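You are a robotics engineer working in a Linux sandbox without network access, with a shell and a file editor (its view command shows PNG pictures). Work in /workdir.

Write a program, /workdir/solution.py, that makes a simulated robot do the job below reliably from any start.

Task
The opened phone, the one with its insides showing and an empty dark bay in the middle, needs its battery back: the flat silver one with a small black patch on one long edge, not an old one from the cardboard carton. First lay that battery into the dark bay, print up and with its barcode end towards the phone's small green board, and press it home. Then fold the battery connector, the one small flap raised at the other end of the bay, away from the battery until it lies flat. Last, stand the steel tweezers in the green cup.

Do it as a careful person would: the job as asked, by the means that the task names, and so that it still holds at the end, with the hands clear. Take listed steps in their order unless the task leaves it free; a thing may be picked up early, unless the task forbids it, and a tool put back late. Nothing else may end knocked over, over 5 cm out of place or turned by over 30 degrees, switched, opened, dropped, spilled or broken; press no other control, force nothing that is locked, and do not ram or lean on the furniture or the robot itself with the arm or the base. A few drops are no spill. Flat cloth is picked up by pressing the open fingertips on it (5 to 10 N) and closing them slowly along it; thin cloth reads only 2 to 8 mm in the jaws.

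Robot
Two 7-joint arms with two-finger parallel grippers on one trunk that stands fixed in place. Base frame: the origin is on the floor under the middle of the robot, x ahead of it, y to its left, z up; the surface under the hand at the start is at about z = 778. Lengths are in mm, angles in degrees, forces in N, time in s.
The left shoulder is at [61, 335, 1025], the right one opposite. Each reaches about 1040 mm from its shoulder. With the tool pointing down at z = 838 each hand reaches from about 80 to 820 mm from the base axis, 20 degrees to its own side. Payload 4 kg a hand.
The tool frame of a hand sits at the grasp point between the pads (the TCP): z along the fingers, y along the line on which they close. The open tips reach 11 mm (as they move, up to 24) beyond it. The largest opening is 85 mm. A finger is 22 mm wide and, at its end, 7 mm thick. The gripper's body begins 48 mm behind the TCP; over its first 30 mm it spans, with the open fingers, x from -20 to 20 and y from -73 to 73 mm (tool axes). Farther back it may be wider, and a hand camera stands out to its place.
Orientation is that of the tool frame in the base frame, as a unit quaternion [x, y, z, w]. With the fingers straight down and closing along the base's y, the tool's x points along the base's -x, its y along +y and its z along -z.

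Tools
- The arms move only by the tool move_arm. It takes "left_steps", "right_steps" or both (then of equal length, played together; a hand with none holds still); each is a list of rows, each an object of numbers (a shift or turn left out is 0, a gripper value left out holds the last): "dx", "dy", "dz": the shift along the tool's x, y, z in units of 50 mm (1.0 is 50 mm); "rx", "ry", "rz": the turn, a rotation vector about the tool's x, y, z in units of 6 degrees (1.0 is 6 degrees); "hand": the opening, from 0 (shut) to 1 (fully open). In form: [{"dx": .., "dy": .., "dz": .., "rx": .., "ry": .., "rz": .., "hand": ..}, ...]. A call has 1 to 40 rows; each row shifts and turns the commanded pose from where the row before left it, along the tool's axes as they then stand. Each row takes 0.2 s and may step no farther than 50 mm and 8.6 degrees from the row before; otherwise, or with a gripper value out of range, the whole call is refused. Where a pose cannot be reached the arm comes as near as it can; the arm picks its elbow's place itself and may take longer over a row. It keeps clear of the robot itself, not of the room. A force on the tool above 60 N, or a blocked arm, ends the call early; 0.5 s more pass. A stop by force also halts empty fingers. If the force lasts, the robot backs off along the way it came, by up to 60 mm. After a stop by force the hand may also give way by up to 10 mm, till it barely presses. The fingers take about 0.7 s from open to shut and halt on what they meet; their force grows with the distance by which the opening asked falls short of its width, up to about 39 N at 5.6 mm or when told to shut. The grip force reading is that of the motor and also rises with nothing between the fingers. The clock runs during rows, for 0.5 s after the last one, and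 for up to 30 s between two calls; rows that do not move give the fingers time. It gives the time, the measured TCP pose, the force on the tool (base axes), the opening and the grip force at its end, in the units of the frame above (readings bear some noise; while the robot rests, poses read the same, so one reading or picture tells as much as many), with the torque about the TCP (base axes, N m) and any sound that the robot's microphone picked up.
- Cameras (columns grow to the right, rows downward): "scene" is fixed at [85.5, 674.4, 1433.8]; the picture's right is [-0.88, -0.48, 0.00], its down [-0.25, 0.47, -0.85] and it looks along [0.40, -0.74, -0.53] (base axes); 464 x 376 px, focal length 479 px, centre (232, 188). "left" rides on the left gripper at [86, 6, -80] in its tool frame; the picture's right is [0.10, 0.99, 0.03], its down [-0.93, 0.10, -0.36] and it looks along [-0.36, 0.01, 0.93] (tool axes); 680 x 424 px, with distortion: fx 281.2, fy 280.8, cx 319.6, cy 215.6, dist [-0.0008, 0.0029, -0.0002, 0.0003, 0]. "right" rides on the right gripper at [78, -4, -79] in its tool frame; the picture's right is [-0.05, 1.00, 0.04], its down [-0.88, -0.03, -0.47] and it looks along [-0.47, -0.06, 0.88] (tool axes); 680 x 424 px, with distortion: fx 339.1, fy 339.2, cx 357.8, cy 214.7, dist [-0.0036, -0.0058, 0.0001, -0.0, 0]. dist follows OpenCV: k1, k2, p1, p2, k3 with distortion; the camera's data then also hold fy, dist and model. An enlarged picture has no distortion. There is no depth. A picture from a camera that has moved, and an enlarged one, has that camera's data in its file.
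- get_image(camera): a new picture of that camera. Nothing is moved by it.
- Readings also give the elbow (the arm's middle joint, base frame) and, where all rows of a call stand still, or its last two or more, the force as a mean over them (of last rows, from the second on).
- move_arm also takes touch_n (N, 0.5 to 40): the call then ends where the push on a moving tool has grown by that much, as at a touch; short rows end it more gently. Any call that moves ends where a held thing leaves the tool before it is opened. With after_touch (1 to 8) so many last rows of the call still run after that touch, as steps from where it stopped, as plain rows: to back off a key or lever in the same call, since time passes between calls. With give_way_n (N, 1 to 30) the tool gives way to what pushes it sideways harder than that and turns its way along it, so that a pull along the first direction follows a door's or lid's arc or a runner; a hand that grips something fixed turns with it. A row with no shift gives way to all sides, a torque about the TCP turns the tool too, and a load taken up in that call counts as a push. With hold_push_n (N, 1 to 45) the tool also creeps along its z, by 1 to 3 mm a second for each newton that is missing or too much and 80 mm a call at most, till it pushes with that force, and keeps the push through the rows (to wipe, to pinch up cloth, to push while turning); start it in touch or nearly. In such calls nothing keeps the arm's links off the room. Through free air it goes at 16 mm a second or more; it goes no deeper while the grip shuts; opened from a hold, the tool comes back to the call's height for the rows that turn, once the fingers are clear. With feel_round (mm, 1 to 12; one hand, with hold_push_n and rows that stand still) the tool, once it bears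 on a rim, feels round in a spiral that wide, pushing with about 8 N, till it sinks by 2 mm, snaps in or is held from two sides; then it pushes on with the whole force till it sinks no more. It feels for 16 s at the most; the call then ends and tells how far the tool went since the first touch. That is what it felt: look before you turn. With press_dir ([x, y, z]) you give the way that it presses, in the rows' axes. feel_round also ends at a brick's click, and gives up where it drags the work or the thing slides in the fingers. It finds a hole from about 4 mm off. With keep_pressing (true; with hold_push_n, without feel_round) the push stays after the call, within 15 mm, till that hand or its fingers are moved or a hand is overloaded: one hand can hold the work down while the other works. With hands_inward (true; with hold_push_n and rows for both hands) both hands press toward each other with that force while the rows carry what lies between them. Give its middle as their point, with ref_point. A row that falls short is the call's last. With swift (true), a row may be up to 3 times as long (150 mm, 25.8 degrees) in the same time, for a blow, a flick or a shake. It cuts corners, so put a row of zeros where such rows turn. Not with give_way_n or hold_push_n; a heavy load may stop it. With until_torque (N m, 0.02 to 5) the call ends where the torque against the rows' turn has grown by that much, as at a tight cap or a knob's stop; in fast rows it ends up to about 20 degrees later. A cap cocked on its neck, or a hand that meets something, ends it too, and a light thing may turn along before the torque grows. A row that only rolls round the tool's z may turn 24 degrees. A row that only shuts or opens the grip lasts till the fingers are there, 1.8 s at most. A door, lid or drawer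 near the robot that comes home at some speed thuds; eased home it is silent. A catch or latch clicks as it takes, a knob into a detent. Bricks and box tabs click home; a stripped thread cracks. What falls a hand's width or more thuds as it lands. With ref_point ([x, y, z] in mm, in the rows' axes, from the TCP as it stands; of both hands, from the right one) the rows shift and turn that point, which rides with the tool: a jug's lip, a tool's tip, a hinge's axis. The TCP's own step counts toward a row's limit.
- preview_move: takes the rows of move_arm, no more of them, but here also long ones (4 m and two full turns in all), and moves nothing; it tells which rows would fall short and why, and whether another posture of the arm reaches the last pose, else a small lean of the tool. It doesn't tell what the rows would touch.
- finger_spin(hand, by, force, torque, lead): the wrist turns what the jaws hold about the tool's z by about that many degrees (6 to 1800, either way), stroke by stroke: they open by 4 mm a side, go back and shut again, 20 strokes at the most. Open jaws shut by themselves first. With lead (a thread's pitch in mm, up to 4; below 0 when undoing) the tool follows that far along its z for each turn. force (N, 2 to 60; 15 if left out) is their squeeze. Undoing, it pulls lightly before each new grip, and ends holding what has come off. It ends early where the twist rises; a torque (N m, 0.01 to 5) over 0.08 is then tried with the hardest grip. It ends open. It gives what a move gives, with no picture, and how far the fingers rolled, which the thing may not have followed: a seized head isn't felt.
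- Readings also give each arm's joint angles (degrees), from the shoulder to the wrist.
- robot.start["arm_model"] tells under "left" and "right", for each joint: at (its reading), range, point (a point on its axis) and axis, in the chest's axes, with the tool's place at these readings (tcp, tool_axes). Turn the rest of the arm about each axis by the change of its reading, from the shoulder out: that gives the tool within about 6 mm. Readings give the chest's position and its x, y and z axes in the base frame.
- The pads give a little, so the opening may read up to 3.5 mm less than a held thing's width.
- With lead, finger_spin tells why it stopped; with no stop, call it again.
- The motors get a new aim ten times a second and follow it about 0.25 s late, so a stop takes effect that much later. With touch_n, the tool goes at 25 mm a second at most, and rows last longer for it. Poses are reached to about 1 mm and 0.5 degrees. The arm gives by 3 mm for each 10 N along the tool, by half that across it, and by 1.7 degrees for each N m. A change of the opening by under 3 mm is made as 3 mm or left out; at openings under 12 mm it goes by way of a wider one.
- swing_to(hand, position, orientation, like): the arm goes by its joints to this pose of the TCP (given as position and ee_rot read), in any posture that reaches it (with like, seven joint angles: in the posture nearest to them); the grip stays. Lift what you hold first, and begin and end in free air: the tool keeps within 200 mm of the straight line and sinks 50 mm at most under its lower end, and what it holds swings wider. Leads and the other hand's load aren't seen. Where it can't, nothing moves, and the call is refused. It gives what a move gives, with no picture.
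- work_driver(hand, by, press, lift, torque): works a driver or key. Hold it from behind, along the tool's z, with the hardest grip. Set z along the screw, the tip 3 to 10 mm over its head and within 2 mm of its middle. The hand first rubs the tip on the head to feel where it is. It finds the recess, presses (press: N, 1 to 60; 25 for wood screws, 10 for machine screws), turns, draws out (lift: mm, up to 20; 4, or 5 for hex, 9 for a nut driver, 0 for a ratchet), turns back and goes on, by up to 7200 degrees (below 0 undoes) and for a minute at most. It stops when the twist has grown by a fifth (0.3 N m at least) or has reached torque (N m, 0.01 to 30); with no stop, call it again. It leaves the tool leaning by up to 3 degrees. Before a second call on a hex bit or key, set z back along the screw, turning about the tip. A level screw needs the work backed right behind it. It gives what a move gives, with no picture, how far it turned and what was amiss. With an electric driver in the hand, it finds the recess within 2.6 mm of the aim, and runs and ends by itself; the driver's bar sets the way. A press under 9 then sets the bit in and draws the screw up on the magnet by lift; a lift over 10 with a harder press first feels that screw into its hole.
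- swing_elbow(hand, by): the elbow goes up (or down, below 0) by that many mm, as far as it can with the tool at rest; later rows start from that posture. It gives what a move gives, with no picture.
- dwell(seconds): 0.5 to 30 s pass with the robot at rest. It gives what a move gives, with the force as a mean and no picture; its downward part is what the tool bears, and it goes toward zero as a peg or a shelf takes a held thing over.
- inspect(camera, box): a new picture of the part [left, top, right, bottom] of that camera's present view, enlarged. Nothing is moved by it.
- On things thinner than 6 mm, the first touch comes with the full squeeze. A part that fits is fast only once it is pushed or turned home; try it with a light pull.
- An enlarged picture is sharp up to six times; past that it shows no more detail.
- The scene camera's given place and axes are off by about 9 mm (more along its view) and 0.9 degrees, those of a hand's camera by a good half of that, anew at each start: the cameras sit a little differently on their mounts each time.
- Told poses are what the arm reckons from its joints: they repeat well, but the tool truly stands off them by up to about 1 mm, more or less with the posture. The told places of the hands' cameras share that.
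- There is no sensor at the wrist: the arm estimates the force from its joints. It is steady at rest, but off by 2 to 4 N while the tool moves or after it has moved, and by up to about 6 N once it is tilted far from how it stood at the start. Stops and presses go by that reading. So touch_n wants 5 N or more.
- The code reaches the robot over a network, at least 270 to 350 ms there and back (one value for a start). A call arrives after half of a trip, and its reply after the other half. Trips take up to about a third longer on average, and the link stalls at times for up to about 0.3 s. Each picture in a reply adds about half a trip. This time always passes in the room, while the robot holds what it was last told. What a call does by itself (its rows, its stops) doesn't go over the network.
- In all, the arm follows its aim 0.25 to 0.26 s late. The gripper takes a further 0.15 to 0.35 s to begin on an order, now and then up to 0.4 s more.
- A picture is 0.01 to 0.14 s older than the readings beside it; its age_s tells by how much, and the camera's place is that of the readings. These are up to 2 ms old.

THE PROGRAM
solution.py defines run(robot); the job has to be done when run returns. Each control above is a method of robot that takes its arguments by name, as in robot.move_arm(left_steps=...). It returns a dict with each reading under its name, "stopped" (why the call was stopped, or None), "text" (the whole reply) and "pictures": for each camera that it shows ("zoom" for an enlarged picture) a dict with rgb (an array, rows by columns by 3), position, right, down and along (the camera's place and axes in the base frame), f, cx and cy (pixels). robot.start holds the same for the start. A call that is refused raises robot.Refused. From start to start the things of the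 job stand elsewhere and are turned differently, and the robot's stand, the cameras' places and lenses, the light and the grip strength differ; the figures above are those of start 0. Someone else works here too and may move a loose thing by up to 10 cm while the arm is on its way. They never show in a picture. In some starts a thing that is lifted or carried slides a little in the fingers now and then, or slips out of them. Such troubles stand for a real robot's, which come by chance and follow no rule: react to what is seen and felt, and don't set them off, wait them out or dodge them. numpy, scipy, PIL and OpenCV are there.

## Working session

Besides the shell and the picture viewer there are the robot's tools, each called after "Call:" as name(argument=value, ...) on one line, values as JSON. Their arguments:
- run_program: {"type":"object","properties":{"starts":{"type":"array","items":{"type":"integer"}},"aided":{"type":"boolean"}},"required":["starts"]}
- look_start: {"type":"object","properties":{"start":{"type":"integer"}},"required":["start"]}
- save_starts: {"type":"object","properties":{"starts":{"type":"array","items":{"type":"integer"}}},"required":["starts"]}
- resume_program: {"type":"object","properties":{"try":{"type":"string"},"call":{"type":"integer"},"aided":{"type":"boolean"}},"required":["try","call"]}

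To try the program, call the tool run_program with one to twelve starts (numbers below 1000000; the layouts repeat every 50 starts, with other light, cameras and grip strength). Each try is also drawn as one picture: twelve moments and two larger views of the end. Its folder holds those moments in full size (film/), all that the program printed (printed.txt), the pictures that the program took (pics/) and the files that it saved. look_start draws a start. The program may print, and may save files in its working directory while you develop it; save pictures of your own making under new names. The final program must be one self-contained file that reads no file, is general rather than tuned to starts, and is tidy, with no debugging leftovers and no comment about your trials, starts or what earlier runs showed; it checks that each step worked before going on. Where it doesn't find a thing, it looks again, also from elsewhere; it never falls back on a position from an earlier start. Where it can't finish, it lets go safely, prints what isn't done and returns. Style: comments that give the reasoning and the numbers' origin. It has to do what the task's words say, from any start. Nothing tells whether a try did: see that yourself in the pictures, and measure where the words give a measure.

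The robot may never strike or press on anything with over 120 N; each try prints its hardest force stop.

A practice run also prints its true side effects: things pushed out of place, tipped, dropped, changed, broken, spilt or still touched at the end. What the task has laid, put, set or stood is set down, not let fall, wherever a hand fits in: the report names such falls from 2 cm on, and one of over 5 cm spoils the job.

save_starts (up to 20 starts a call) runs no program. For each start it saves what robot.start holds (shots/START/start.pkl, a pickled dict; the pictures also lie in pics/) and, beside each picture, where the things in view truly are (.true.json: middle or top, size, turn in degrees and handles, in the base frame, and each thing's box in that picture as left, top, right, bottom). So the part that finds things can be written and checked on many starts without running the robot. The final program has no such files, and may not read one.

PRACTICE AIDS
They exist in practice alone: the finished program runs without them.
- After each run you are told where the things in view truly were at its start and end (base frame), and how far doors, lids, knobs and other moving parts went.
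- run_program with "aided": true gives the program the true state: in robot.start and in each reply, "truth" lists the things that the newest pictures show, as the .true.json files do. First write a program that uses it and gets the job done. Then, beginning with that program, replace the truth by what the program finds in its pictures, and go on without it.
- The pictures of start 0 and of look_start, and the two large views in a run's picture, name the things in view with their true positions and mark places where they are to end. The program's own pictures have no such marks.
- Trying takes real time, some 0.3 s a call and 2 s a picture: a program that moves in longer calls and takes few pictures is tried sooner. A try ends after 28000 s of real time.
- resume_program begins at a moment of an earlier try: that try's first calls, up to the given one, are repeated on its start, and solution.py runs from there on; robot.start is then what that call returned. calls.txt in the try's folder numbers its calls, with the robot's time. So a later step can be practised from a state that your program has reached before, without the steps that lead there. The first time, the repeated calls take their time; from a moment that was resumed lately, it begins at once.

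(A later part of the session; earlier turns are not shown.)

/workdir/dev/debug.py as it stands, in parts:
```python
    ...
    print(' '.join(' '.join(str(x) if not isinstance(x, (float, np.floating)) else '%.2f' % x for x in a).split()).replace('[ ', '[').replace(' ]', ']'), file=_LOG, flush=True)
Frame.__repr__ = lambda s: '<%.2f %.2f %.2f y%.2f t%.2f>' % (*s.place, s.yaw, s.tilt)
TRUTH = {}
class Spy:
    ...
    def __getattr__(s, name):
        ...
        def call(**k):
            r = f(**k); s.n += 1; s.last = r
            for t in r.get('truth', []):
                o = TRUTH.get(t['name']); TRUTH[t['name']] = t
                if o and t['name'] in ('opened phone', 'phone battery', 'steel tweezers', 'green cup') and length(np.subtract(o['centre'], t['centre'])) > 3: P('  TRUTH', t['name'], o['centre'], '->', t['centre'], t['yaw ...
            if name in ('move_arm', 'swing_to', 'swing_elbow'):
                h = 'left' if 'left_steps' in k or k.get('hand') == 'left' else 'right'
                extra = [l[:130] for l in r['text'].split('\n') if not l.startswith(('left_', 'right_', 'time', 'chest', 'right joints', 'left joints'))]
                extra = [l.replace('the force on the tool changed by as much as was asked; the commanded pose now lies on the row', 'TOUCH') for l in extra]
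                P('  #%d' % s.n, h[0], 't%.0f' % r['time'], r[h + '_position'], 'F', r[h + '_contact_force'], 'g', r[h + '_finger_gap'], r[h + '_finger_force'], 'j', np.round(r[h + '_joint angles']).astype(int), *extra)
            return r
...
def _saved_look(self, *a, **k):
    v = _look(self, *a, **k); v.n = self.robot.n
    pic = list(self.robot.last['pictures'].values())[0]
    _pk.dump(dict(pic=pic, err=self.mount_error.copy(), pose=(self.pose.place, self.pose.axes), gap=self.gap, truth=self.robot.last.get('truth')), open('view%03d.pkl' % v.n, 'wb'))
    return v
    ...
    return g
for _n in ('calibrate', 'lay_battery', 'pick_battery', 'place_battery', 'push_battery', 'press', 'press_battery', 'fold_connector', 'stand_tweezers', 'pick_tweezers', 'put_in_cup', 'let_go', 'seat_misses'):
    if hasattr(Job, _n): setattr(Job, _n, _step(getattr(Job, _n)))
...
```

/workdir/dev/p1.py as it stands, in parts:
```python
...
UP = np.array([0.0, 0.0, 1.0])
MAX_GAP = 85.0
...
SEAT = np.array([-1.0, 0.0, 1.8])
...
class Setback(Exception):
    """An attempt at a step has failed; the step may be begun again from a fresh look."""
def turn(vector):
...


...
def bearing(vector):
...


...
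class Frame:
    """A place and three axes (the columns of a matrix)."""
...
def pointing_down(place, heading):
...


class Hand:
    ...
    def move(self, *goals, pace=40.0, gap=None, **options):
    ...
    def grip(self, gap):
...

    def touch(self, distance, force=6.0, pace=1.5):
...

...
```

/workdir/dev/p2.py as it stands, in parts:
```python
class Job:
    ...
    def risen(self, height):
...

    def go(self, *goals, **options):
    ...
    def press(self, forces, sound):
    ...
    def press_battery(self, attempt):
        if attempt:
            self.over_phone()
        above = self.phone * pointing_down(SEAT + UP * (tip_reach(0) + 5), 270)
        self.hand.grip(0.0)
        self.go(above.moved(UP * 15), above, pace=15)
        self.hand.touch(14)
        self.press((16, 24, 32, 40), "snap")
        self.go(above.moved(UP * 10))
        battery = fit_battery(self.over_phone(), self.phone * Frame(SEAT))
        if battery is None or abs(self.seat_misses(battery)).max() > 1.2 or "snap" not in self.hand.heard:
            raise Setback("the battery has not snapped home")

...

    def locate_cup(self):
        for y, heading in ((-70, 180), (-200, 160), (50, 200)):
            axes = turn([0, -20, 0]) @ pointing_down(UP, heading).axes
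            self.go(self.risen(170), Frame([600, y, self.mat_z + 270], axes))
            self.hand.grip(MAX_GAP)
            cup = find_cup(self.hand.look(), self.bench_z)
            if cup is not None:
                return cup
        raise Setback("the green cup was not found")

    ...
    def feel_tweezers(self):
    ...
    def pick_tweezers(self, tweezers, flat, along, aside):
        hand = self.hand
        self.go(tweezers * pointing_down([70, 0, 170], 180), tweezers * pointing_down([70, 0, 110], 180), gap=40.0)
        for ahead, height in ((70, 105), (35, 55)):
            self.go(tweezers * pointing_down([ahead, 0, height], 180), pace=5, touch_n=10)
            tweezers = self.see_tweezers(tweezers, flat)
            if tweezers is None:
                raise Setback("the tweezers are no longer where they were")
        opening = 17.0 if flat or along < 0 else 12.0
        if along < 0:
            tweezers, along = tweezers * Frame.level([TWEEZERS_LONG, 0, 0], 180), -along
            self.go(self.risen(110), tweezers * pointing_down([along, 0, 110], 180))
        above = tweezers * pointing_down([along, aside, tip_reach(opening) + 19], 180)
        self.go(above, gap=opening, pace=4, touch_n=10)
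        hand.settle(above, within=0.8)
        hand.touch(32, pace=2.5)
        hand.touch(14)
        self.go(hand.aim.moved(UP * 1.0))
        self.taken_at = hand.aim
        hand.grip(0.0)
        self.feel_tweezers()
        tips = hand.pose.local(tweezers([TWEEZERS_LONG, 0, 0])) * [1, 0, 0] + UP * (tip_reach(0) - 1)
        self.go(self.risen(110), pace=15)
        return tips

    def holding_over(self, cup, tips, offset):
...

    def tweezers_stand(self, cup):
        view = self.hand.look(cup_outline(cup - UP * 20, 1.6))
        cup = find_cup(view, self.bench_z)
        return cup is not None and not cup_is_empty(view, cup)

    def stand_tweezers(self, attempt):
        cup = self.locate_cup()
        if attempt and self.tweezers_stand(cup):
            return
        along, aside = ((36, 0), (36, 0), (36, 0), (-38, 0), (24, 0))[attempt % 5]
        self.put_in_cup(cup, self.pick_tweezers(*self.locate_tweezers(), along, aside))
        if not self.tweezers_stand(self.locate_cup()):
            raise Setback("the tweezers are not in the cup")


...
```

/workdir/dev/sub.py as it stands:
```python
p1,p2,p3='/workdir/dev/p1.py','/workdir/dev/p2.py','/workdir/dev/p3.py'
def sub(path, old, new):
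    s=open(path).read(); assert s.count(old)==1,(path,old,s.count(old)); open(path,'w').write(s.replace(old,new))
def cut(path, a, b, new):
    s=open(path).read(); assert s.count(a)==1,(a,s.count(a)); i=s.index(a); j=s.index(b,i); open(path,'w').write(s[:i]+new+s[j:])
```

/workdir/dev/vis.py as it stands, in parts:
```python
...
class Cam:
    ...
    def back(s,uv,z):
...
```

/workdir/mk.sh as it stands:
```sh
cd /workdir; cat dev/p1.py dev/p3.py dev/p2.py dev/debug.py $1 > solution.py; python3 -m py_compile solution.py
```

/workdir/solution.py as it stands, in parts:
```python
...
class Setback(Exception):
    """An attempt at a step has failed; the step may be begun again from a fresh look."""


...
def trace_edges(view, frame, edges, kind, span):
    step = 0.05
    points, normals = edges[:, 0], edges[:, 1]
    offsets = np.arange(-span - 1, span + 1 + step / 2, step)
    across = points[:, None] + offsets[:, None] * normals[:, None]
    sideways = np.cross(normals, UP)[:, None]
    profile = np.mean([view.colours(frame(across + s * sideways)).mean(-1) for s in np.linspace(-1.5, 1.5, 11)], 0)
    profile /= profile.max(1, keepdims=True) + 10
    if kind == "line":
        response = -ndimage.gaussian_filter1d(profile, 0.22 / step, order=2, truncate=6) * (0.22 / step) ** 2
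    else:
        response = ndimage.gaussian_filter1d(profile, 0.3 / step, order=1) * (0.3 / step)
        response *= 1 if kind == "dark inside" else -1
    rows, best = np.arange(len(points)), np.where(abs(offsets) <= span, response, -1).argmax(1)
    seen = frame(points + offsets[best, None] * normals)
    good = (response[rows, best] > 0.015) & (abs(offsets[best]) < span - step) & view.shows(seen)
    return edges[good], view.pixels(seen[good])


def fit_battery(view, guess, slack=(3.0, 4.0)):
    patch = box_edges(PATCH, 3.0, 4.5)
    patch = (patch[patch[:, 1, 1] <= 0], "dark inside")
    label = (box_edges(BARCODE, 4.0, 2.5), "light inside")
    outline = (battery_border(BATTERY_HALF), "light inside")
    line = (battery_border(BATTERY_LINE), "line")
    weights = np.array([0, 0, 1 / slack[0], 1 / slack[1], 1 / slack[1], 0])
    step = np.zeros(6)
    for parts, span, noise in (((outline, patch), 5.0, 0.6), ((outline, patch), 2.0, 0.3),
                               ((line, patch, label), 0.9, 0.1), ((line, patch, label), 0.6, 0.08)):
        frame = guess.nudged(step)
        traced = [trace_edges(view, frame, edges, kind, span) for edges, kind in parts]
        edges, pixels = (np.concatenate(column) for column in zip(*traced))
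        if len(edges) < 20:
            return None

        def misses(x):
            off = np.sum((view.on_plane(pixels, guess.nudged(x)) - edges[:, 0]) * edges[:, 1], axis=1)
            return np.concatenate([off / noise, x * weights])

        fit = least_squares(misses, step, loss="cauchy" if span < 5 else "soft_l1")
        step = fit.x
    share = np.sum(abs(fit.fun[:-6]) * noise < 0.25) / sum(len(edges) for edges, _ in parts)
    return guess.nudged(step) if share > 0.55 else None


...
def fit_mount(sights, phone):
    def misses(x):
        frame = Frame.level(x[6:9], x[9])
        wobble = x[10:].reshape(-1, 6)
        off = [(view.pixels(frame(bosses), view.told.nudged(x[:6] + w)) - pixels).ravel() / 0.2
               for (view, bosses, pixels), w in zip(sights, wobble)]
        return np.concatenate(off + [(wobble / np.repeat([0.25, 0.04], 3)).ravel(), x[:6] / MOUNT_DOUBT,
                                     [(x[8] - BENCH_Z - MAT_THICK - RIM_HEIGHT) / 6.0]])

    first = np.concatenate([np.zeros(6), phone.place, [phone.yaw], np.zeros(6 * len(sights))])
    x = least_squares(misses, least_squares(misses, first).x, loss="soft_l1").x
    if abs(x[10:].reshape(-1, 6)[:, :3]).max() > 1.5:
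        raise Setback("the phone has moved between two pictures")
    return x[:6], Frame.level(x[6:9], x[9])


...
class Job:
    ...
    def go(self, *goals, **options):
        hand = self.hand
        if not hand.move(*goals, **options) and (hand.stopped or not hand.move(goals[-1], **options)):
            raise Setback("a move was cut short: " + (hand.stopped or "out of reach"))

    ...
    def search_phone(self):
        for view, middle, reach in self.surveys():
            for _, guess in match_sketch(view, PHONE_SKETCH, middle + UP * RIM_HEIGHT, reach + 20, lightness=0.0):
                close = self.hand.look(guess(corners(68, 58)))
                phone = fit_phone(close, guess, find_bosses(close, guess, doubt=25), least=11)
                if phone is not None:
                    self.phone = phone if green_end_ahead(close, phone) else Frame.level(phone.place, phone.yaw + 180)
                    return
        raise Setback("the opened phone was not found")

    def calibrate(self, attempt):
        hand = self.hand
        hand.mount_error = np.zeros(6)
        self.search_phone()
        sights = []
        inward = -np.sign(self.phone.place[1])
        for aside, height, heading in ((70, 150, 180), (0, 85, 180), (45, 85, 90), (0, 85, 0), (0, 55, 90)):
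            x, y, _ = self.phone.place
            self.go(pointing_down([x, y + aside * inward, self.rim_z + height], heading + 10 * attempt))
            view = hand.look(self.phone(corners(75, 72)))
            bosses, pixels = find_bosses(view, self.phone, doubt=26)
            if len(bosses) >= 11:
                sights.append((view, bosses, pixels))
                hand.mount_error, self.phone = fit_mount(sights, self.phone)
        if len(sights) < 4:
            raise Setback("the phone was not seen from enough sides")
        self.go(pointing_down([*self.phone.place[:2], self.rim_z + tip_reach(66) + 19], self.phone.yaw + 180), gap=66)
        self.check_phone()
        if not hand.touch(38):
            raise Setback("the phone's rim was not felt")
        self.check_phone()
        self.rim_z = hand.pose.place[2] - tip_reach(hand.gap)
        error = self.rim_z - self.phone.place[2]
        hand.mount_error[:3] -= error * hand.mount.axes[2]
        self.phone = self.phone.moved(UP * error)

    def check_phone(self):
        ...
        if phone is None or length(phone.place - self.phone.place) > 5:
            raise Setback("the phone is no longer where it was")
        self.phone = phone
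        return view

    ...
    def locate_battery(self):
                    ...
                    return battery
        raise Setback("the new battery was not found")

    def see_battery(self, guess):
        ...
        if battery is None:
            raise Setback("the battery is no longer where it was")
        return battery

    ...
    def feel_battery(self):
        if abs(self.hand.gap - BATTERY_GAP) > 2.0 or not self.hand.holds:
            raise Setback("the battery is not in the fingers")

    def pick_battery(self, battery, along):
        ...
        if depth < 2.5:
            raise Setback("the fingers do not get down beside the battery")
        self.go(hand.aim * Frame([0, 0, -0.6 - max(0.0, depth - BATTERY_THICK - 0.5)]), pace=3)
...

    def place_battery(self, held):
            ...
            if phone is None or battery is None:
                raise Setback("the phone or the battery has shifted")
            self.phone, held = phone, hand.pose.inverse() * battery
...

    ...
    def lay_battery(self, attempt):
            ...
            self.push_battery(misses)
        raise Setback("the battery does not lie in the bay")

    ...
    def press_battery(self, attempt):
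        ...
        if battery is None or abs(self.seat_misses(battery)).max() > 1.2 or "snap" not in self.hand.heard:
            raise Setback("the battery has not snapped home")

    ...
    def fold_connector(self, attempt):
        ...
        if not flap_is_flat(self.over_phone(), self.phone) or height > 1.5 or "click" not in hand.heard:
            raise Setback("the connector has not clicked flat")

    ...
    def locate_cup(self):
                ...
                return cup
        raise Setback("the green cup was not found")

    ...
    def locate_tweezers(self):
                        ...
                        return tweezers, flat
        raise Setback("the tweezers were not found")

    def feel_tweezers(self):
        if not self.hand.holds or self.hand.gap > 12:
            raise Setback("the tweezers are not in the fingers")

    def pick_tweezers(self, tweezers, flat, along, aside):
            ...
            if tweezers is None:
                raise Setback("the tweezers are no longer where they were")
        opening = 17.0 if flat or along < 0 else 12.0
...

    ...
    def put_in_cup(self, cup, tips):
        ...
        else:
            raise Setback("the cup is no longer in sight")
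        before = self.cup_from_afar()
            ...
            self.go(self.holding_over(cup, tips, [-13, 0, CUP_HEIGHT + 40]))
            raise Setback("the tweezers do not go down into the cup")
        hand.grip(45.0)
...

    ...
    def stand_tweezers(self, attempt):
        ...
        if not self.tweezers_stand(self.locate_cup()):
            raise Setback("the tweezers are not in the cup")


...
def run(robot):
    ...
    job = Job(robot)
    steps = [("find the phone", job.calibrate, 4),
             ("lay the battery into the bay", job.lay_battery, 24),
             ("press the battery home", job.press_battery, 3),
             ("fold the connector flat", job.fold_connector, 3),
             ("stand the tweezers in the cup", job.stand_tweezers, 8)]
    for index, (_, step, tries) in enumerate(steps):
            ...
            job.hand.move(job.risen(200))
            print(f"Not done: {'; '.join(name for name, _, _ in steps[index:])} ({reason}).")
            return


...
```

```bash
cd /workdir/dev; cat > /tmp/e.py <<'E'
from sub import *
sub(p2,"""        self.feel_tweezers()
        hand.move(self.holding_over(cup, tips, [-11, 0, -12]), pace=5, touch_n=5)
        self.feel_tweezers()
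        if hand.pose(tips)[2] > cup[2] + 30:
""","""        for _ in range(3):
            self.feel_tweezers()
            if hand.pose(tips)[2] > cup[2] + 15:
                hand.move(self.holding_over(cup, tips, [-11, 0, -12]), pace=5, touch_n=5)
        if hand.pose(tips)[2] > cup[2] + 30:
""")
sub(p2,"""    def locate_cup(self):
        for y, heading in ((-70, 180), (-200, 160), (50, 200)):
            axes = turn([0, -20, 0]) @ pointing_down(UP, heading).axes
            self.go(self.risen(170), Frame([600, y, self.mat_z + 270], axes))
            self.hand.grip(MAX_GAP)
""","""    def look_out(self, place, towards):
        self.go(self.risen(170), Frame(place, turn(UP * towards) @ turn([0, -20, 0]) @ pointing_down(UP, 180).axes))

    def locate_cup(self):
        for y, towards in ((-70, 0), (-200, -15), (50, 15)):
            self.look_out([600, y, self.mat_z + 270], towards)
            self.hand.grip(MAX_GAP)
""")
sub(p2,"""    def tweezers_stand(self, cup):
""","""    def tweezers_stand(self, cup):
        self.look_out(self.hand.aim.place, bearing(cup - self.hand.aim.place))
""")
sub(p2,"""        self.hand.touch(14)
        self.press((16, 24, 32, 40), "snap")
""","""        if abs(self.press((6, 6), "snap") - SEAT[2]) > 3:
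            raise Setback("the battery was not felt in the bay")
        self.press((16, 24, 32, 40), "snap")
""")
sub(p2,"((36, 0), (36, 0), (36, 0), (-38, 0), (24, 0))","((36, 1), (36, 0), (36, 0), (-38, 0), (24, 0))")
E
PYTHONPATH=. python3 /tmp/e.py; cd ..; for r in runs/020_*; do dev/lg ${r#runs/} 150 | sed -n '/== press_battery 0/,/= press [-0-9]/p' | tail -5; done; dev/lg 020_start8 | grep -A3 "find_cup view-1" | tail -5
```

```text
#50 r t92 [407.2, 134.0, 826.3] F [0.5, -0.6, 1.7] g 0.00 29.50
#51 r t95 [407.1, 134.3, 820.6] F [1.3, -1.9, 4.2] g 0.00 29.50 heard: snap stopped in row 8 (right hand): TOUCH's lin
== press (16, 24, 32, 40) snap
#52 r t97 [407.3, 134.6, 820.6] F [2.5, -2.6, 2.5] g 0.00 29.90 stopped in row 8 (right hand): TOUCH's lin
= press 1.88
#58 r t104 [328.6, 89.7, 813.6] F [0.3, -0.6, 0.4] g 0.00 31.20
#59 r t107 [328.8, 90.6, 809.3] F [0.3, 0.2, 0.9] g 0.00 31.80 stopped in row 7 (right hand): TOUCH's lin
== press (16, 24, 32, 40) snap
#60 r t110 [328.9, 90.7, 809.4] F [-0.4, -0.7, 1.5] g 0.00 30.90 heard: snap stopped in row 8 (right hand): TOUCH's lin
= press 1.80
#49 r t89 [401.1, 73.5, 820.6] F [0.4, 1.4, 1.1] g 0.00 27.90
#50 r t91 [401.5, 73.1, 815.9] F [0.4, 0.4, 2.6] g 0.00 28.10 heard: snap stopped in row 7 (right hand): TOUCH's lin
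== press (16, 24, 32, 40) snap
#51 r t94 [401.5, 73.4, 815.9] F [0.6, 0.2, 2.9] g 0.00 24.80 stopped in row 7 (right hand): TOUCH's lin
= press 1.55
#76 r t120 [397.8, 61.3, 824.9] F [0.7, -1.2, 0.2] g 0.00 23.60
#77 r t123 [398.2, 61.5, 820.0] F [0.5, -1.1, 1.2] g 0.00 18.70 stopped in row 7 (right hand): TOUCH's lin
== press (16, 24, 32, 40) snap
#78 r t125 [398.4, 61.8, 820.1] F [0.4, -0.7, 0.7] g 0.00 19.10 heard: snap stopped in row 7 (right hand): TOUCH's lin
= press 1.72
#64 r t109 [462.5, 69.2, 820.6] F [-1.1, -1.3, 1.7] g 0.00 22.80
#65 r t111 [462.2, 69.2, 815.9] F [0.3, -0.9, 2.0] g 0.00 21.80 stopped in row 8 (right hand): TOUCH's lin
== press (16, 24, 32, 40) snap
#66 r t114 [462.3, 69.4, 816.0] F [0.0, -1.0, 2.5] g 0.00 22.10 heard: snap stopped in row 8 (right hand): TOUCH's lin
= press 1.51
#53 r t84 [459.9, 121.4, 820.4] F [0.7, -0.6, 0.5] g 0.00 32.20
#54 r t87 [460.0, 121.3, 814.2] F [0.8, -1.2, 2.9] g 0.00 32.00 heard: snap stopped in row 8 (right hand): TOUCH's lin
== press (16, 24, 32, 40) snap
#55 r t89 [460.1, 121.5, 814.2] F [0.7, -1.3, 1.3] g 0.00 32.10 stopped in row 8 (right hand): TOUCH's lin
= press 1.56
#74 r t134 [456.1, 98.0, 815.7] F [0.1, -0.2, -1.1] g 0.00 31.30
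#75 r t136 [456.2, 98.2, 810.6] F [-1.0, -0.6, 0.2] g 0.00 29.50 stopped in row 6 (right hand): TOUCH's lin
== press (16, 24, 32, 40) snap
#76 r t139 [456.4, 98.6, 810.7] F [0.4, -1.3, 0.7] g 0.00 29.70 heard: snap stopped in row 8 (right hand): TOUCH's lin
= press 1.73
#64 r t108 [428.8, 78.5, 825.1] F [0.8, -0.8, -0.8] g 0.00 29.40
#65 r t110 [429.1, 78.6, 818.3] F [0.9, 0.6, 0.1] g 0.00 28.20 stopped in row 9 (right hand): TOUCH's lin
== press (16, 24, 32, 40) snap
#66 r t113 [428.9, 78.3, 818.4] F [0.3, -0.4, 1.0] g 0.00 29.00 heard: snap stopped in row 8 (right hand): TOUCH's lin
= press 1.13
#101 r t185 [946.6, -64.6, 977.1] F [2.2, 1.2, -0.1] g 3.20 35.60
find_cup view-1 -> [964.37 -70.16 784.22]
TRUTH steel tweezers [959.0, -62.0, 945.0] -> [961.0, -62.0, 853.0] -172.00 74
#103 r t191 [948.8, -64.4, 884.6] F [2.4, 0.2, -1.5] g 3.20 35.60 stopped in row 22 (right hand): TOUCH's li
TRUTH steel tweezers [961.0, -62.0, 853.0] -> [969.0, -62.0, 846.0] -165.00 60
```

```bash
cd /workdir/dev; mkdir -p old; cp p1.py p2.py p3.py old/
cat > p1.py <<'E'
"""Put the battery back into the opened phone, fold its connector flat, and stand the tweezers in the green cup.

The right arm does all the work, guided by its hand camera. The bay leaves the battery about half a millimetre of
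play, far less than the error of the camera's given place, so the camera is first calibrated on the phone's brass
screw bosses, and the battery is then lined up with the bay in pictures that show both.

Lengths are in mm, angles in degrees, forces in N. The sizes and colours below describe the parts themselves, as
measured in close pictures and by touch; where the parts lie is always found afresh.
"""
import itertools

import cv2
import numpy as np
from scipy import ndimage
from scipy.optimize import least_squares
from scipy.spatial.transform import Rotation

UP = np.array([0.0, 0.0, 1.0])

# From the robot's description.
MAX_GAP = 85.0
SHOULDER = np.array([61.0, -335.0, 1025.0])
BENCH_Z = 778.0                                          # give or take 10; only a first guess
MOUNT_DOUBT = np.array([3.0, 3.0, 12.0, 0.5, 0.5, 0.5])  # a hand camera's error: shift (most along its view), turn
FINGERS_DOWN = np.diag([1.0, -1.0, -1.0])

# The phone's frame has its origin amid the tops of the twelve bosses beside the bay, and x towards the green board.
# Boxes are (x from, x to, y from, y to).
BOSSES = np.array([[x, y, 0.0] for y in (-32.9, 32.9) for x in np.arange(-35.0, 36.0, 14.0)])
SEAT = np.array([-1.0, 0.0, 1.8])       # middle of the top of a battery that is home
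FLAP_Y = 22.0                           # the connector is hinged at x = -41.3
FLAP_HEAD = (-48.8, -45.6, 18.6, 25.6)  # where its plain metal head lies once it is flat
RIM_HEIGHT = 5.6                        # of the phone's rim and bosses over the mat
MAT_THICK = 3.0

# The battery's frame has its origin in the middle of the printed face, x towards the barcode, y towards the patch.
BATTERY_HALF = np.array([39.2, 30.7])
BATTERY_LINE = np.array([37.6, 29.45])  # half the size of the thin light line round the print
BATTERY_THICK = 4.3
BATTERY_GAP = 61.9                      # what the jaws read across its width
BARCODE = (15.7, 35.4, -7.6, 4.7)
PATCH = (-10.8, 10.8, 17.5, 30.3)

# The tweezers' frame has its origin on the mat under the joined end, and x towards the tips.
# Seen from above they are two lines, given as (places along x, half the distance between the lines there).
TWEEZERS_LONG = 131.0
TWEEZERS_ON_EDGE = ((0, 131), (0.7, 5.9))                 # the narrow V of the two legs
TWEEZERS_FLAT = ((0, 45, 80, 131), (4.0, 5.0, 5.0, 1.2))  # the outline of the upper leg
CUP_HEIGHT = 70.0
CUP_RADII = (20.8, 30.0)                                  # at the foot and at the mouth

# Rough top views, as coloured boxes painted one over another.
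MAT_COLOUR = (105, 106, 100)
PHONE_SKETCH = [((-106, 63, -41, 41), MAT_COLOUR),
                ((-101, 59, -36, 36), (98, 96, 99)),     # body and bay
                ((41, 57, -33, 33), (90, 125, 85)),      # green board
                ((-98, -42, -32, 32), (80, 110, 145)),   # main board
                ((-74, -52, -14, 28), (185, 170, 150)),  # its shields
                ((-73, -64, 0, 20), (220, 150, 110))]    # copper foil
BATTERY_SKETCH = [((-44, 44, -36, 36), MAT_COLOUR), ((-39, 39, -31, 31), (175, 172, 165)),
                  (BARCODE, (200, 198, 192)), (PATCH, (55, 55, 55))]
BRASS = np.float32([0.5, 0.5, -0.7])  # weights of red, green and blue that bring out yellow against grey


class Setback(Exception):
    """An attempt at a step has failed; the step may be begun again from a fresh look."""


# ---------------------------------------------------------------------------------------------------------- geometry

def turn(vector):
    return Rotation.from_rotvec(vector, degrees=True).as_matrix()


def turn_vector(matrix):
    return Rotation.from_matrix(matrix).as_rotvec(degrees=True)


def wrap(angle, middle=0.0):
    """The same angle within half a turn of middle."""
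    return (angle - middle + 180.0) % 360.0 - 180.0 + middle


def bearing(vector):
    return np.degrees(np.arctan2(vector[1], vector[0]))


def length(vector):
    return np.linalg.norm(vector, axis=-1)


def corners(half_x, half_y):
    return np.array([[x, y, 0.0] for x in (-half_x, half_x) for y in (-half_y, half_y)])


def plane_grid(box, step):
    """Points that cover a box at z = 0, in rows along x. The step is one number, or one for x and one for y."""
    dx, dy = np.broadcast_to(step, 2)
    x, y = np.meshgrid(np.arange(box[0], box[1] + dx / 2, dx), np.arange(box[2], box[3] + dy / 2, dy))
    return np.stack([x, y, np.zeros_like(x)], axis=-1)


class Frame:
    """A place and three axes (the columns of a matrix). Calling it takes its own points to the outer frame."""

    def __init__(self, place, axes=np.eye(3)):
        self.place = np.array(place, float)
        self.axes = axes

    @classmethod
    def level(cls, place, yaw):
        return cls(place, turn(UP * yaw))

    def __call__(self, points):
        return np.asarray(points, float) @ self.axes.T + self.place

    def __mul__(self, other):
        return Frame(self(other.place), self.axes @ other.axes)

    def inverse(self):
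        return Frame(-self.place @ self.axes, self.axes.T)

    def local(self, points):
        return (np.asarray(points, float) - self.place) @ self.axes

    def moved(self, shift):
        return Frame(self.place + shift, self.axes)

    def nudged(self, step):
        """This frame after a step of six numbers: a shift and a rotation vector, both in its own axes."""
        return self * Frame(step[:3], turn(step[3:]))

    def step_to(self, other):
        step = self.inverse() * other
        return np.concatenate([step.place, turn_vector(step.axes)])

    @property
    def yaw(self):
        return bearing(self.axes[:, 0])


# ---------------------------------------------------------------------------------------------------------- pictures

class View:
    """A picture with its camera, whose told pose is corrected by mount_error (a step as in Frame.nudged).

    Lens distortion is left out: it is slight, and all fine measuring is done in enlarged pictures, which have none.
    """

    def __init__(self, picture, mount_error):
        self.rgb = np.ascontiguousarray(picture["rgb"], np.float32)
        axes = np.array([picture["right"], picture["down"], picture["along"]]).T
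        self.told = Frame(picture["position"], Rotation.from_matrix(axes).as_matrix())
        self.camera = self.told.nudged(mount_error)
        self.focal = np.array([picture["f"], picture.get("fy", picture["f"])])
        self.centre = np.array([picture["cx"], picture["cy"]])

    def pixels(self, points, camera=None):
        seen = (camera or self.camera).local(points)
        return self.centre + self.focal * seen[..., :2] / np.maximum(seen[..., 2:], 1.0)

    def on_plane(self, pixels, plane):
        """Where the rays through these pixels meet z = 0 of the frame plane, in that frame."""
        camera = plane.inverse() * self.camera
        flat = (np.asarray(pixels, float) - self.centre) / self.focal
        rays = flat @ camera.axes[:, :2].T + camera.axes[:, 2]
        return camera.place - rays * camera.place[2] / rays[..., 2:]

    def shows(self, points):
        pixels = self.pixels(points)
        return np.all((pixels > 1) & (pixels < np.array(self.rgb.shape[1::-1]) - 2), axis=-1)

    def colours(self, points):
        """The colours at a grid of points; a grid on a plane gives a true-to-scale top view of it."""
        pixels = self.pixels(points).astype(np.float32)
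        return cv2.remap(self.rgb, pixels[..., 0], pixels[..., 1], cv2.INTER_CUBIC,
                         borderMode=cv2.BORDER_REPLICATE).clip(0, 255)


def shades(rgb, lightness):
    """Weighted lightness and two colour contrasts. In logarithms, exposure and colour cast only add a constant."""
    r, g, b = np.moveaxis(np.log(rgb + 20.0), -1, 0)  # the 20 keeps the grain of dark parts down
    return np.float32(np.stack([lightness * (r + g + b) / 3, 1.5 * (r - b), 2.5 * (g - (r + b) / 2)], axis=-1))


def peak_offset(before, at, after):
    """Where the parabola through three neighbouring values peaks, in cells from the middle one."""
    return 0.5 * (before - after) / np.minimum(before - 2 * at + after, -1e-9)


def best_distinct(found, count=4):
    """The best few of a list of (score, frame), without repeats of nearly the same frame."""
    kept = []
    for score, frame in sorted(found, key=lambda item: -item[0]):
        if all(length(frame.place - other.place) > 20 or abs(wrap(frame.yaw - other.yaw)) > 30 for _, other in kept):
            kept.append((score, frame))
    return kept[:count]


def match_sketch(view, sketch, around, radius, lightness):
    """Likely poses of a sketched flat thing near a point, as (score, frame). They still need a closer look."""
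    step = 1.5  # about a pixel at the height from which the mat is surveyed
    cells = plane_grid(sketch[0][0], step)
    drawing = np.zeros(cells.shape, np.float32)
    for (x0, x1, y0, y1), colour in sketch:
        drawing[(cells[..., 0] >= x0) & (cells[..., 0] < x1 + step / 2)
                & (cells[..., 1] >= y0) & (cells[..., 1] < y1 + step / 2)] = colour
    drawing = shades(cv2.GaussianBlur(drawing, (0, 0), 1.0), lightness)
    grid = plane_grid((-radius, radius, -radius, radius), step)
    found = []
    for yaw in range(0, 360, 5):
        plane = Frame.level(around, yaw)
        top = shades(cv2.GaussianBlur(view.colours(plane(grid)), (0, 0), 0.7), lightness)
        score = cv2.matchTemplate(top, drawing, cv2.TM_CCOEFF_NORMED)
        places = plane(grid[:score.shape[0], :score.shape[1]] - cells[0, 0])
        score[~view.shows(places)] = 0
        best = np.unravel_index(score.argmax(), score.shape)
        found.append((score[best], Frame.level(places[best], yaw)))
    return best_distinct(found)


# -------------------------------------------------------------------------------------------------- seeing the phone

def find_bosses(view, guess, doubt):
    """The bosses that show, and their pixels, for a phone that lies within doubt mm of the guess."""
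    step = 0.2
    grid = guess(plane_grid(np.array([-1, 1, -1, 1]) * (42 + doubt), step))
    brass = view.colours(grid) @ BRASS
    radius = length(plane_grid((-2, 2, -2, 2), step))
    ring = ndimage.gaussian_filter(np.float32((radius > 0.8) & (radius < 1.5)), 1.2)  # a boss from above
    score = cv2.matchTemplate(np.pad(brass, len(ring) // 2, mode="edge"), ring, cv2.TM_CCOEFF_NORMED)
    peaks = (score == ndimage.maximum_filter(score, 15)) & (score > 0.55) & view.shows(grid)
    i, j = np.array(np.nonzero(peaks[1:-1, 1:-1])) + 1
    rings = guess.local(grid[i, j])
    rings[:, 0] += step * peak_offset(score[i, j - 1], score[i, j], score[i, j + 1])
    rings[:, 1] += step * peak_offset(score[i - 1, j], score[i, j], score[i + 1, j])

    # Other specks look like rings too, so take the placing of the whole pattern that meets most of them.
    # An error in the guessed height changes the pattern's scale.
    best, best_votes = None, 0
    for yaw, scale in itertools.product(range(-6, 7, 2), 1 + doubt * np.linspace(-0.006, 0.006, 7)):
        shifts = rings[:, None] - scale * BOSSES @ turn(UP * yaw).T
        for shift in shifts[length(shifts) < doubt]:
            misses = length(shifts - shift)
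            votes = np.maximum(0, 1 - (misses.min(0) / 2.5) ** 2).sum()
            if votes > best_votes:
                best, best_votes = misses, votes
    if best_votes < 4.5:
        return BOSSES[:0], np.zeros((0, 2))
    hit = best.min(0) < 2.5
    bosses, rings = BOSSES[hit], rings[best.argmin(0)[hit]]

    # Real bosses follow one affine map of the pattern to well within their own radius.
    real = length((bosses + UP) @ np.linalg.lstsq(bosses + UP, rings, rcond=None)[0] - rings) < 0.9
    return bosses[real], view.pixels(guess(rings[real]))


def track_bosses(view, guess):
    """Like find_bosses for a close guess, by the outer halves alone: a battery over the bay hides the inner ones."""
    step = 0.1
    cells = plane_grid((-2.2, 2.2, 0.2, 2.2), step)
    arc = ndimage.gaussian_filter(np.float32(abs(length(cells) - 1.15) < 0.35), 0.2 / step)
    grid = plane_grid((-4.2, 4.2, -1.3, 3.7), step)
    hit, seen = [], []
    for boss in BOSSES:
        outward = [1, np.sign(boss[1]), 1]
        score = cv2.matchTemplate(view.colours(guess(boss + grid * outward)) @ BRASS, arc, cv2.TM_CCOEFF_NORMED)
        best = np.unravel_index(score.argmax(), score.shape)
        seen.append(guess(boss + (grid[best] - cells[0, 0]) * outward))
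        hit.append(score[best] > 0.7 and view.shows(seen[-1]))
    return BOSSES[hit], view.pixels(seen)[hit]


def fit_phone(view, guess, found, least):
    """The level pose of the phone that explains the bosses found, or None if they are too few or disagree."""
    bosses, pixels = found
    if len(bosses) < least:
        return None
    fit = least_squares(lambda x: (view.pixels(Frame.level(x[:3], x[3])(bosses)) - pixels).ravel(),
                        [*guess.place, guess.yaw], loss="soft_l1", f_scale=0.5)
    return Frame.level(fit.x[:3], fit.x[3]) if np.median(abs(fit.fun)) < 2.0 else None


def fit_mount(sights, phone):
    """The camera's error on its mount and the phone's pose, fitted together to the bosses seen from several sides.

    Each miss is divided by its expected size: 0.2 pixels for a boss, 0.25 mm and 0.04 degrees for the wobble (the
    arm's own error, which differs from posture to posture), and 6 mm for the height of the bench.
    """
    def misses(x):
        frame = Frame.level(x[6:9], x[9])
        wobble = x[10:].reshape(-1, 6)
        off = [(view.pixels(frame(bosses), view.told.nudged(x[:6] + w)) - pixels).ravel() / 0.2
               for (view, bosses, pixels), w in zip(sights, wobble)]
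        return np.concatenate(off + [(wobble / np.repeat([0.25, 0.04], 3)).ravel(), x[:6] / MOUNT_DOUBT,
                                     [(x[8] - BENCH_Z - MAT_THICK - RIM_HEIGHT) / 6.0]])

    first = np.concatenate([np.zeros(6), phone.place, [phone.yaw], np.zeros(6 * len(sights))])
    x = least_squares(misses, least_squares(misses, first).x, loss="soft_l1").x
    if abs(x[10:].reshape(-1, 6)[:, :3]).max() > 1.5:  # the arm is never off by more than about 1 mm
        raise Setback("the phone has moved between two pictures")
    return x[:6], Frame.level(x[6:9], x[9])


def green_end_ahead(view, phone):
    """The bosses look alike both ways round, so compare the boards: x must point to the greener, less blue one."""
    ahead, behind = (shades(view.colours(phone(plane_grid((x, x + 6, -28, 16), 1.0))), 0) for x in (43, -50))
    return np.median(ahead, axis=(0, 1)).sum() > np.median(behind, axis=(0, 1)).sum()


def flap_is_flat(view, phone):
    """The connector's head is evenly bright; while it is raised, the dark slot of its socket shows there instead."""
    grey = view.colours(phone(plane_grid(FLAP_HEAD, 0.3))).mean(-1)
    return np.percentile(grey, 4) > 0.75 * np.percentile(grey, 90)


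# ------------------------------------------------------------------------------------------------ seeing the battery

def box_edges(box, spacing, margin):
    """Pairs of a point and its outward normal along the sides of a box, a margin away from the corners."""
    x0, x1, y0, y1 = box
    xs = np.linspace(x0 + margin, x1 - margin, max(2, round((x1 - x0) / spacing)))
    ys = np.linspace(y0 + margin, y1 - margin, max(2, round((y1 - y0) / spacing)))
    return np.array([[[x, y, 0], [0, side, 0]] for y, side in ((y0, -1), (y1, 1)) for x in xs]
                    + [[[x, y, 0], [side, 0, 0]] for x, side in ((x0, -1), (x1, 1)) for y in ys], float)


def battery_border(half):
    """The edges of a border round the battery's face, without the stretch that the black patch covers."""
    edges = box_edges((-half[0], half[0], -half[1], half[1]), 4.0, 4.0)
    return edges[(abs(edges[:, 0, 0]) > PATCH[1] + 3) | (edges[:, 0, 1] < 0)]


def trace_edges(view, frame, edges, kind, span):
    """Look up to span mm across each edge for a step or a light line. Gives the edges found and their pixels."""
    step = 0.05
    points, normals = edges[:, 0], edges[:, 1]
    offsets = np.arange(-span - 1, span + 1 + step / 2, step)
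    across = points[:, None] + offsets[:, None] * normals[:, None]
    sideways = np.cross(normals, UP)[:, None]
    profile = np.mean([view.colours(frame(across + s * sideways)).mean(-1) for s in np.linspace(-1.5, 1.5, 11)], 0)
    profile /= profile.max(1, keepdims=True) + 10  # so that the contrast asked for holds in any light
    if kind == "line":
        response = -ndimage.gaussian_filter1d(profile, 0.22 / step, order=2, truncate=6) * (0.22 / step) ** 2
    else:
        response = ndimage.gaussian_filter1d(profile, 0.3 / step, order=1) * (0.3 / step)
        response *= 1 if kind == "dark inside" else -1
    rows, best = np.arange(len(points)), np.where(abs(offsets) <= span, response, -1).argmax(1)
    seen = frame(points + offsets[best, None] * normals)
    good = (response[rows, best] > 0.015) & (abs(offsets[best]) < span - step) & view.shows(seen)
    return edges[good], view.pixels(seen[good])


def fit_battery(view, guess):
    """The battery's full pose near a guess, or None unless most of its print is where it belongs.

    That demand also tells the new battery from the old ones, and its barcode end from the other.
    """
    patch = box_edges(PATCH, 3.0, 4.5)
    patch = (patch[patch[:, 1, 1] <= 0], "dark inside")
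    label = (box_edges(BARCODE, 4.0, 2.5), "light inside")
    outline = (battery_border(BATTERY_HALF), "light inside")
    line = (battery_border(BATTERY_LINE), "line")
    weights = np.array([0, 0, 1 / 3, 1 / 4, 1 / 4, 0])  # the guess's height is good to 3 mm, its tilt to 4 degrees
    step = np.zeros(6)

    # The outline catches the battery from far off. The print is the finer measure: no side wall or shadow shifts it.
    for parts, span, noise in (((outline, patch), 5.0, 0.6), ((outline, patch), 2.0, 0.3),
                               ((line, patch, label), 0.9, 0.1), ((line, patch, label), 0.6, 0.08)):
        frame = guess.nudged(step)
        traced = [trace_edges(view, frame, edges, kind, span) for edges, kind in parts]
        edges, pixels = (np.concatenate(column) for column in zip(*traced))
        if len(edges) < 20:
            return None

        def misses(x):
            off = np.sum((view.on_plane(pixels, guess.nudged(x)) - edges[:, 0]) * edges[:, 1], axis=1)
            return np.concatenate([off / noise, x * weights])

        fit = least_squares(misses, step, loss="cauchy" if span < 5 else "soft_l1")
        step = fit.x
    share = np.sum(abs(fit.fun[:-6]) * noise < 0.25) / sum(len(edges) for edges, _ in parts)
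    return guess.nudged(step) if share > 0.55 else None  # fingers and glare may hide the rest
E
cat > p3.py <<'E'


# ------------------------------------------------------------------------------------ seeing the tweezers and the cup

def match_tweezers(view, around, flat, reach, turns, step):
    """Likely poses of the tweezers, lying flat or on edge, as (score, frame).

    They are sought within reach (x, y) of a frame, at the given turns from it, on a grid of the given step (x, y).
    The score is the share of the worse of their two lines that shows, so one long edge alone does not count.
    """
    # On edge, the legs show as two lines only from 36 mm on. Lines that go on past an end count against a pose.
    box = np.array([-15 if flat else 36, TWEEZERS_LONG + 15, -8, 8])
    cells = plane_grid(box, step)
    x, y = cells[..., 0], cells[..., 1]
    spread = np.interp(x, *(TWEEZERS_FLAT if flat else TWEEZERS_ON_EDGE))
    width = 0.9 if flat else 0.6
    legs = [np.float32(np.maximum(0, 1 - abs(y - side * spread) / width) * np.sign(x * (TWEEZERS_LONG - x)))
            for side in (-1, 1)]
    grid = plane_grid(box + np.repeat(reach, 2) * [-1, 1, -1, 1], step)
    beside = round(1.5 / step[1])
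    found = []
    for angle in turns:
        plane = Frame.level(around.place, around.yaw + angle)
        points = plane(grid + UP * 6)  # the mean height of their upper side
        lines = np.log(view.colours(points).mean(-1) + 20)
        if flat:  # a mirroring face may be lighter or darker than the mat, so any step in brightness will do
            lines = 3 * abs(ndimage.gaussian_filter(lines, (0.5 / step[1], 2 / step[0]), order=(1, 0))) / step[1]
        ridge = lines - np.maximum(np.roll(lines, beside, 0), np.roll(lines, -beside, 0))
        ridge = np.float32(np.clip(ridge / 0.1, 0, 1) * view.shows(points))  # a contrast of 10 % counts in full
        score = np.minimum(*(cv2.matchTemplate(ridge, leg / leg.clip(0).sum(), cv2.TM_CCORR) for leg in legs))
        best = np.unravel_index(score.argmax(), score.shape)
        found.append((score[best], Frame.level(plane(grid[best] - cells[0, 0]), plane.yaw)))
    return best_distinct(found)


def cup_outline(foot, scale=1.0):
    ring = turn(np.outer(np.arange(0, 360, 10), UP))[:, :, 0]
    return foot + scale * np.concatenate([ring * CUP_RADII[0], ring * CUP_RADII[1] + UP * CUP_HEIGHT])


def lime(rgb):
    """Pixels of the cup's strong yellowish green (hue about 85 degrees), with room for a colour cast."""
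    hue, saturation, value = cv2.split(cv2.cvtColor(cv2.GaussianBlur(rgb, (0, 0), 0.7), cv2.COLOR_RGB2HSV))
    return (hue > 62) & (hue < 115) & (saturation > 0.42) & (value > 30)


def find_cup(view, bench_z):
    """The middle of the foot of a green patch that has the size and shape of the upright cup, or None.

    Only the patch's extents in 24 directions are compared, so tweezers in front of the cup do no harm.
    """
    mask = ndimage.binary_opening(lime(view.rgb))
    labels, count = ndimage.label(ndimage.binary_dilation(mask, iterations=max(3, round(view.focal[0] / 80))))
    ways = turn(np.outer(np.arange(0, 360, 15), UP))[:, :2, 0].T
    for label in range(1, count + 1):
        pixels = np.argwhere(mask & (labels == label))[:, ::-1]
        if len(pixels) < 100:
            continue
        extent = (pixels @ ways).max(0) + 0.5
        first = view.on_plane(pixels.mean(0), Frame(UP * (bench_z + CUP_HEIGHT / 2))) + UP * bench_z
        pixel_size = length(first - view.camera.place) / view.focal[0]

        def misses(x):
            drawn = view.pixels(cup_outline(first + [x[0], x[1], 0], 1 + x[2]))
            return np.append(pixel_size * ((drawn @ ways).max(0) - extent), CUP_RADII[1] * x[2])

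        fit = least_squares(misses, np.zeros(3), loss="soft_l1")
        if np.mean(abs(fit.fun)) < 2.0 and abs(fit.x[2]) < 0.15:
            return first + [fit.x[0], fit.x[1], 0]
    return None


def cup_is_empty(view, foot):
    """The inside of the cup is smooth, with some 2 % of grain; tweezers in its mouth stand out by 20 % or more."""
    mouth = plane_grid((-30, 30, -30, 30), 0.5)
    grey = np.log(view.colours(foot + UP * CUP_HEIGHT + mouth).mean(-1) + 20)
    detail = abs(ndimage.gaussian_filter(grey, 1) - ndimage.gaussian_filter(grey, 4))
    return np.percentile(detail[length(mouth) < 20], 95) < 0.08


# ------------------------------------------------------------------------------------------------------ moving a hand

def tip_reach(gap):
    """How far the fingertips lie beyond the TCP. They swing on links 57 mm long: from 12 mm open to 24 mm shut."""
    return np.sqrt(57.15 ** 2 - (gap / 2 - 6.5) ** 2) - 32.5


def pointing_down(place, heading):
    """A tool pose with the fingers down. The heading is the bearing of the tool's x, the side with the camera."""
    return Frame(place, turn(UP * heading) @ FINGERS_DOWN)


class Hand:
    """One arm with its gripper and camera. pose is where the tool is read to be, aim where it was told to go."""

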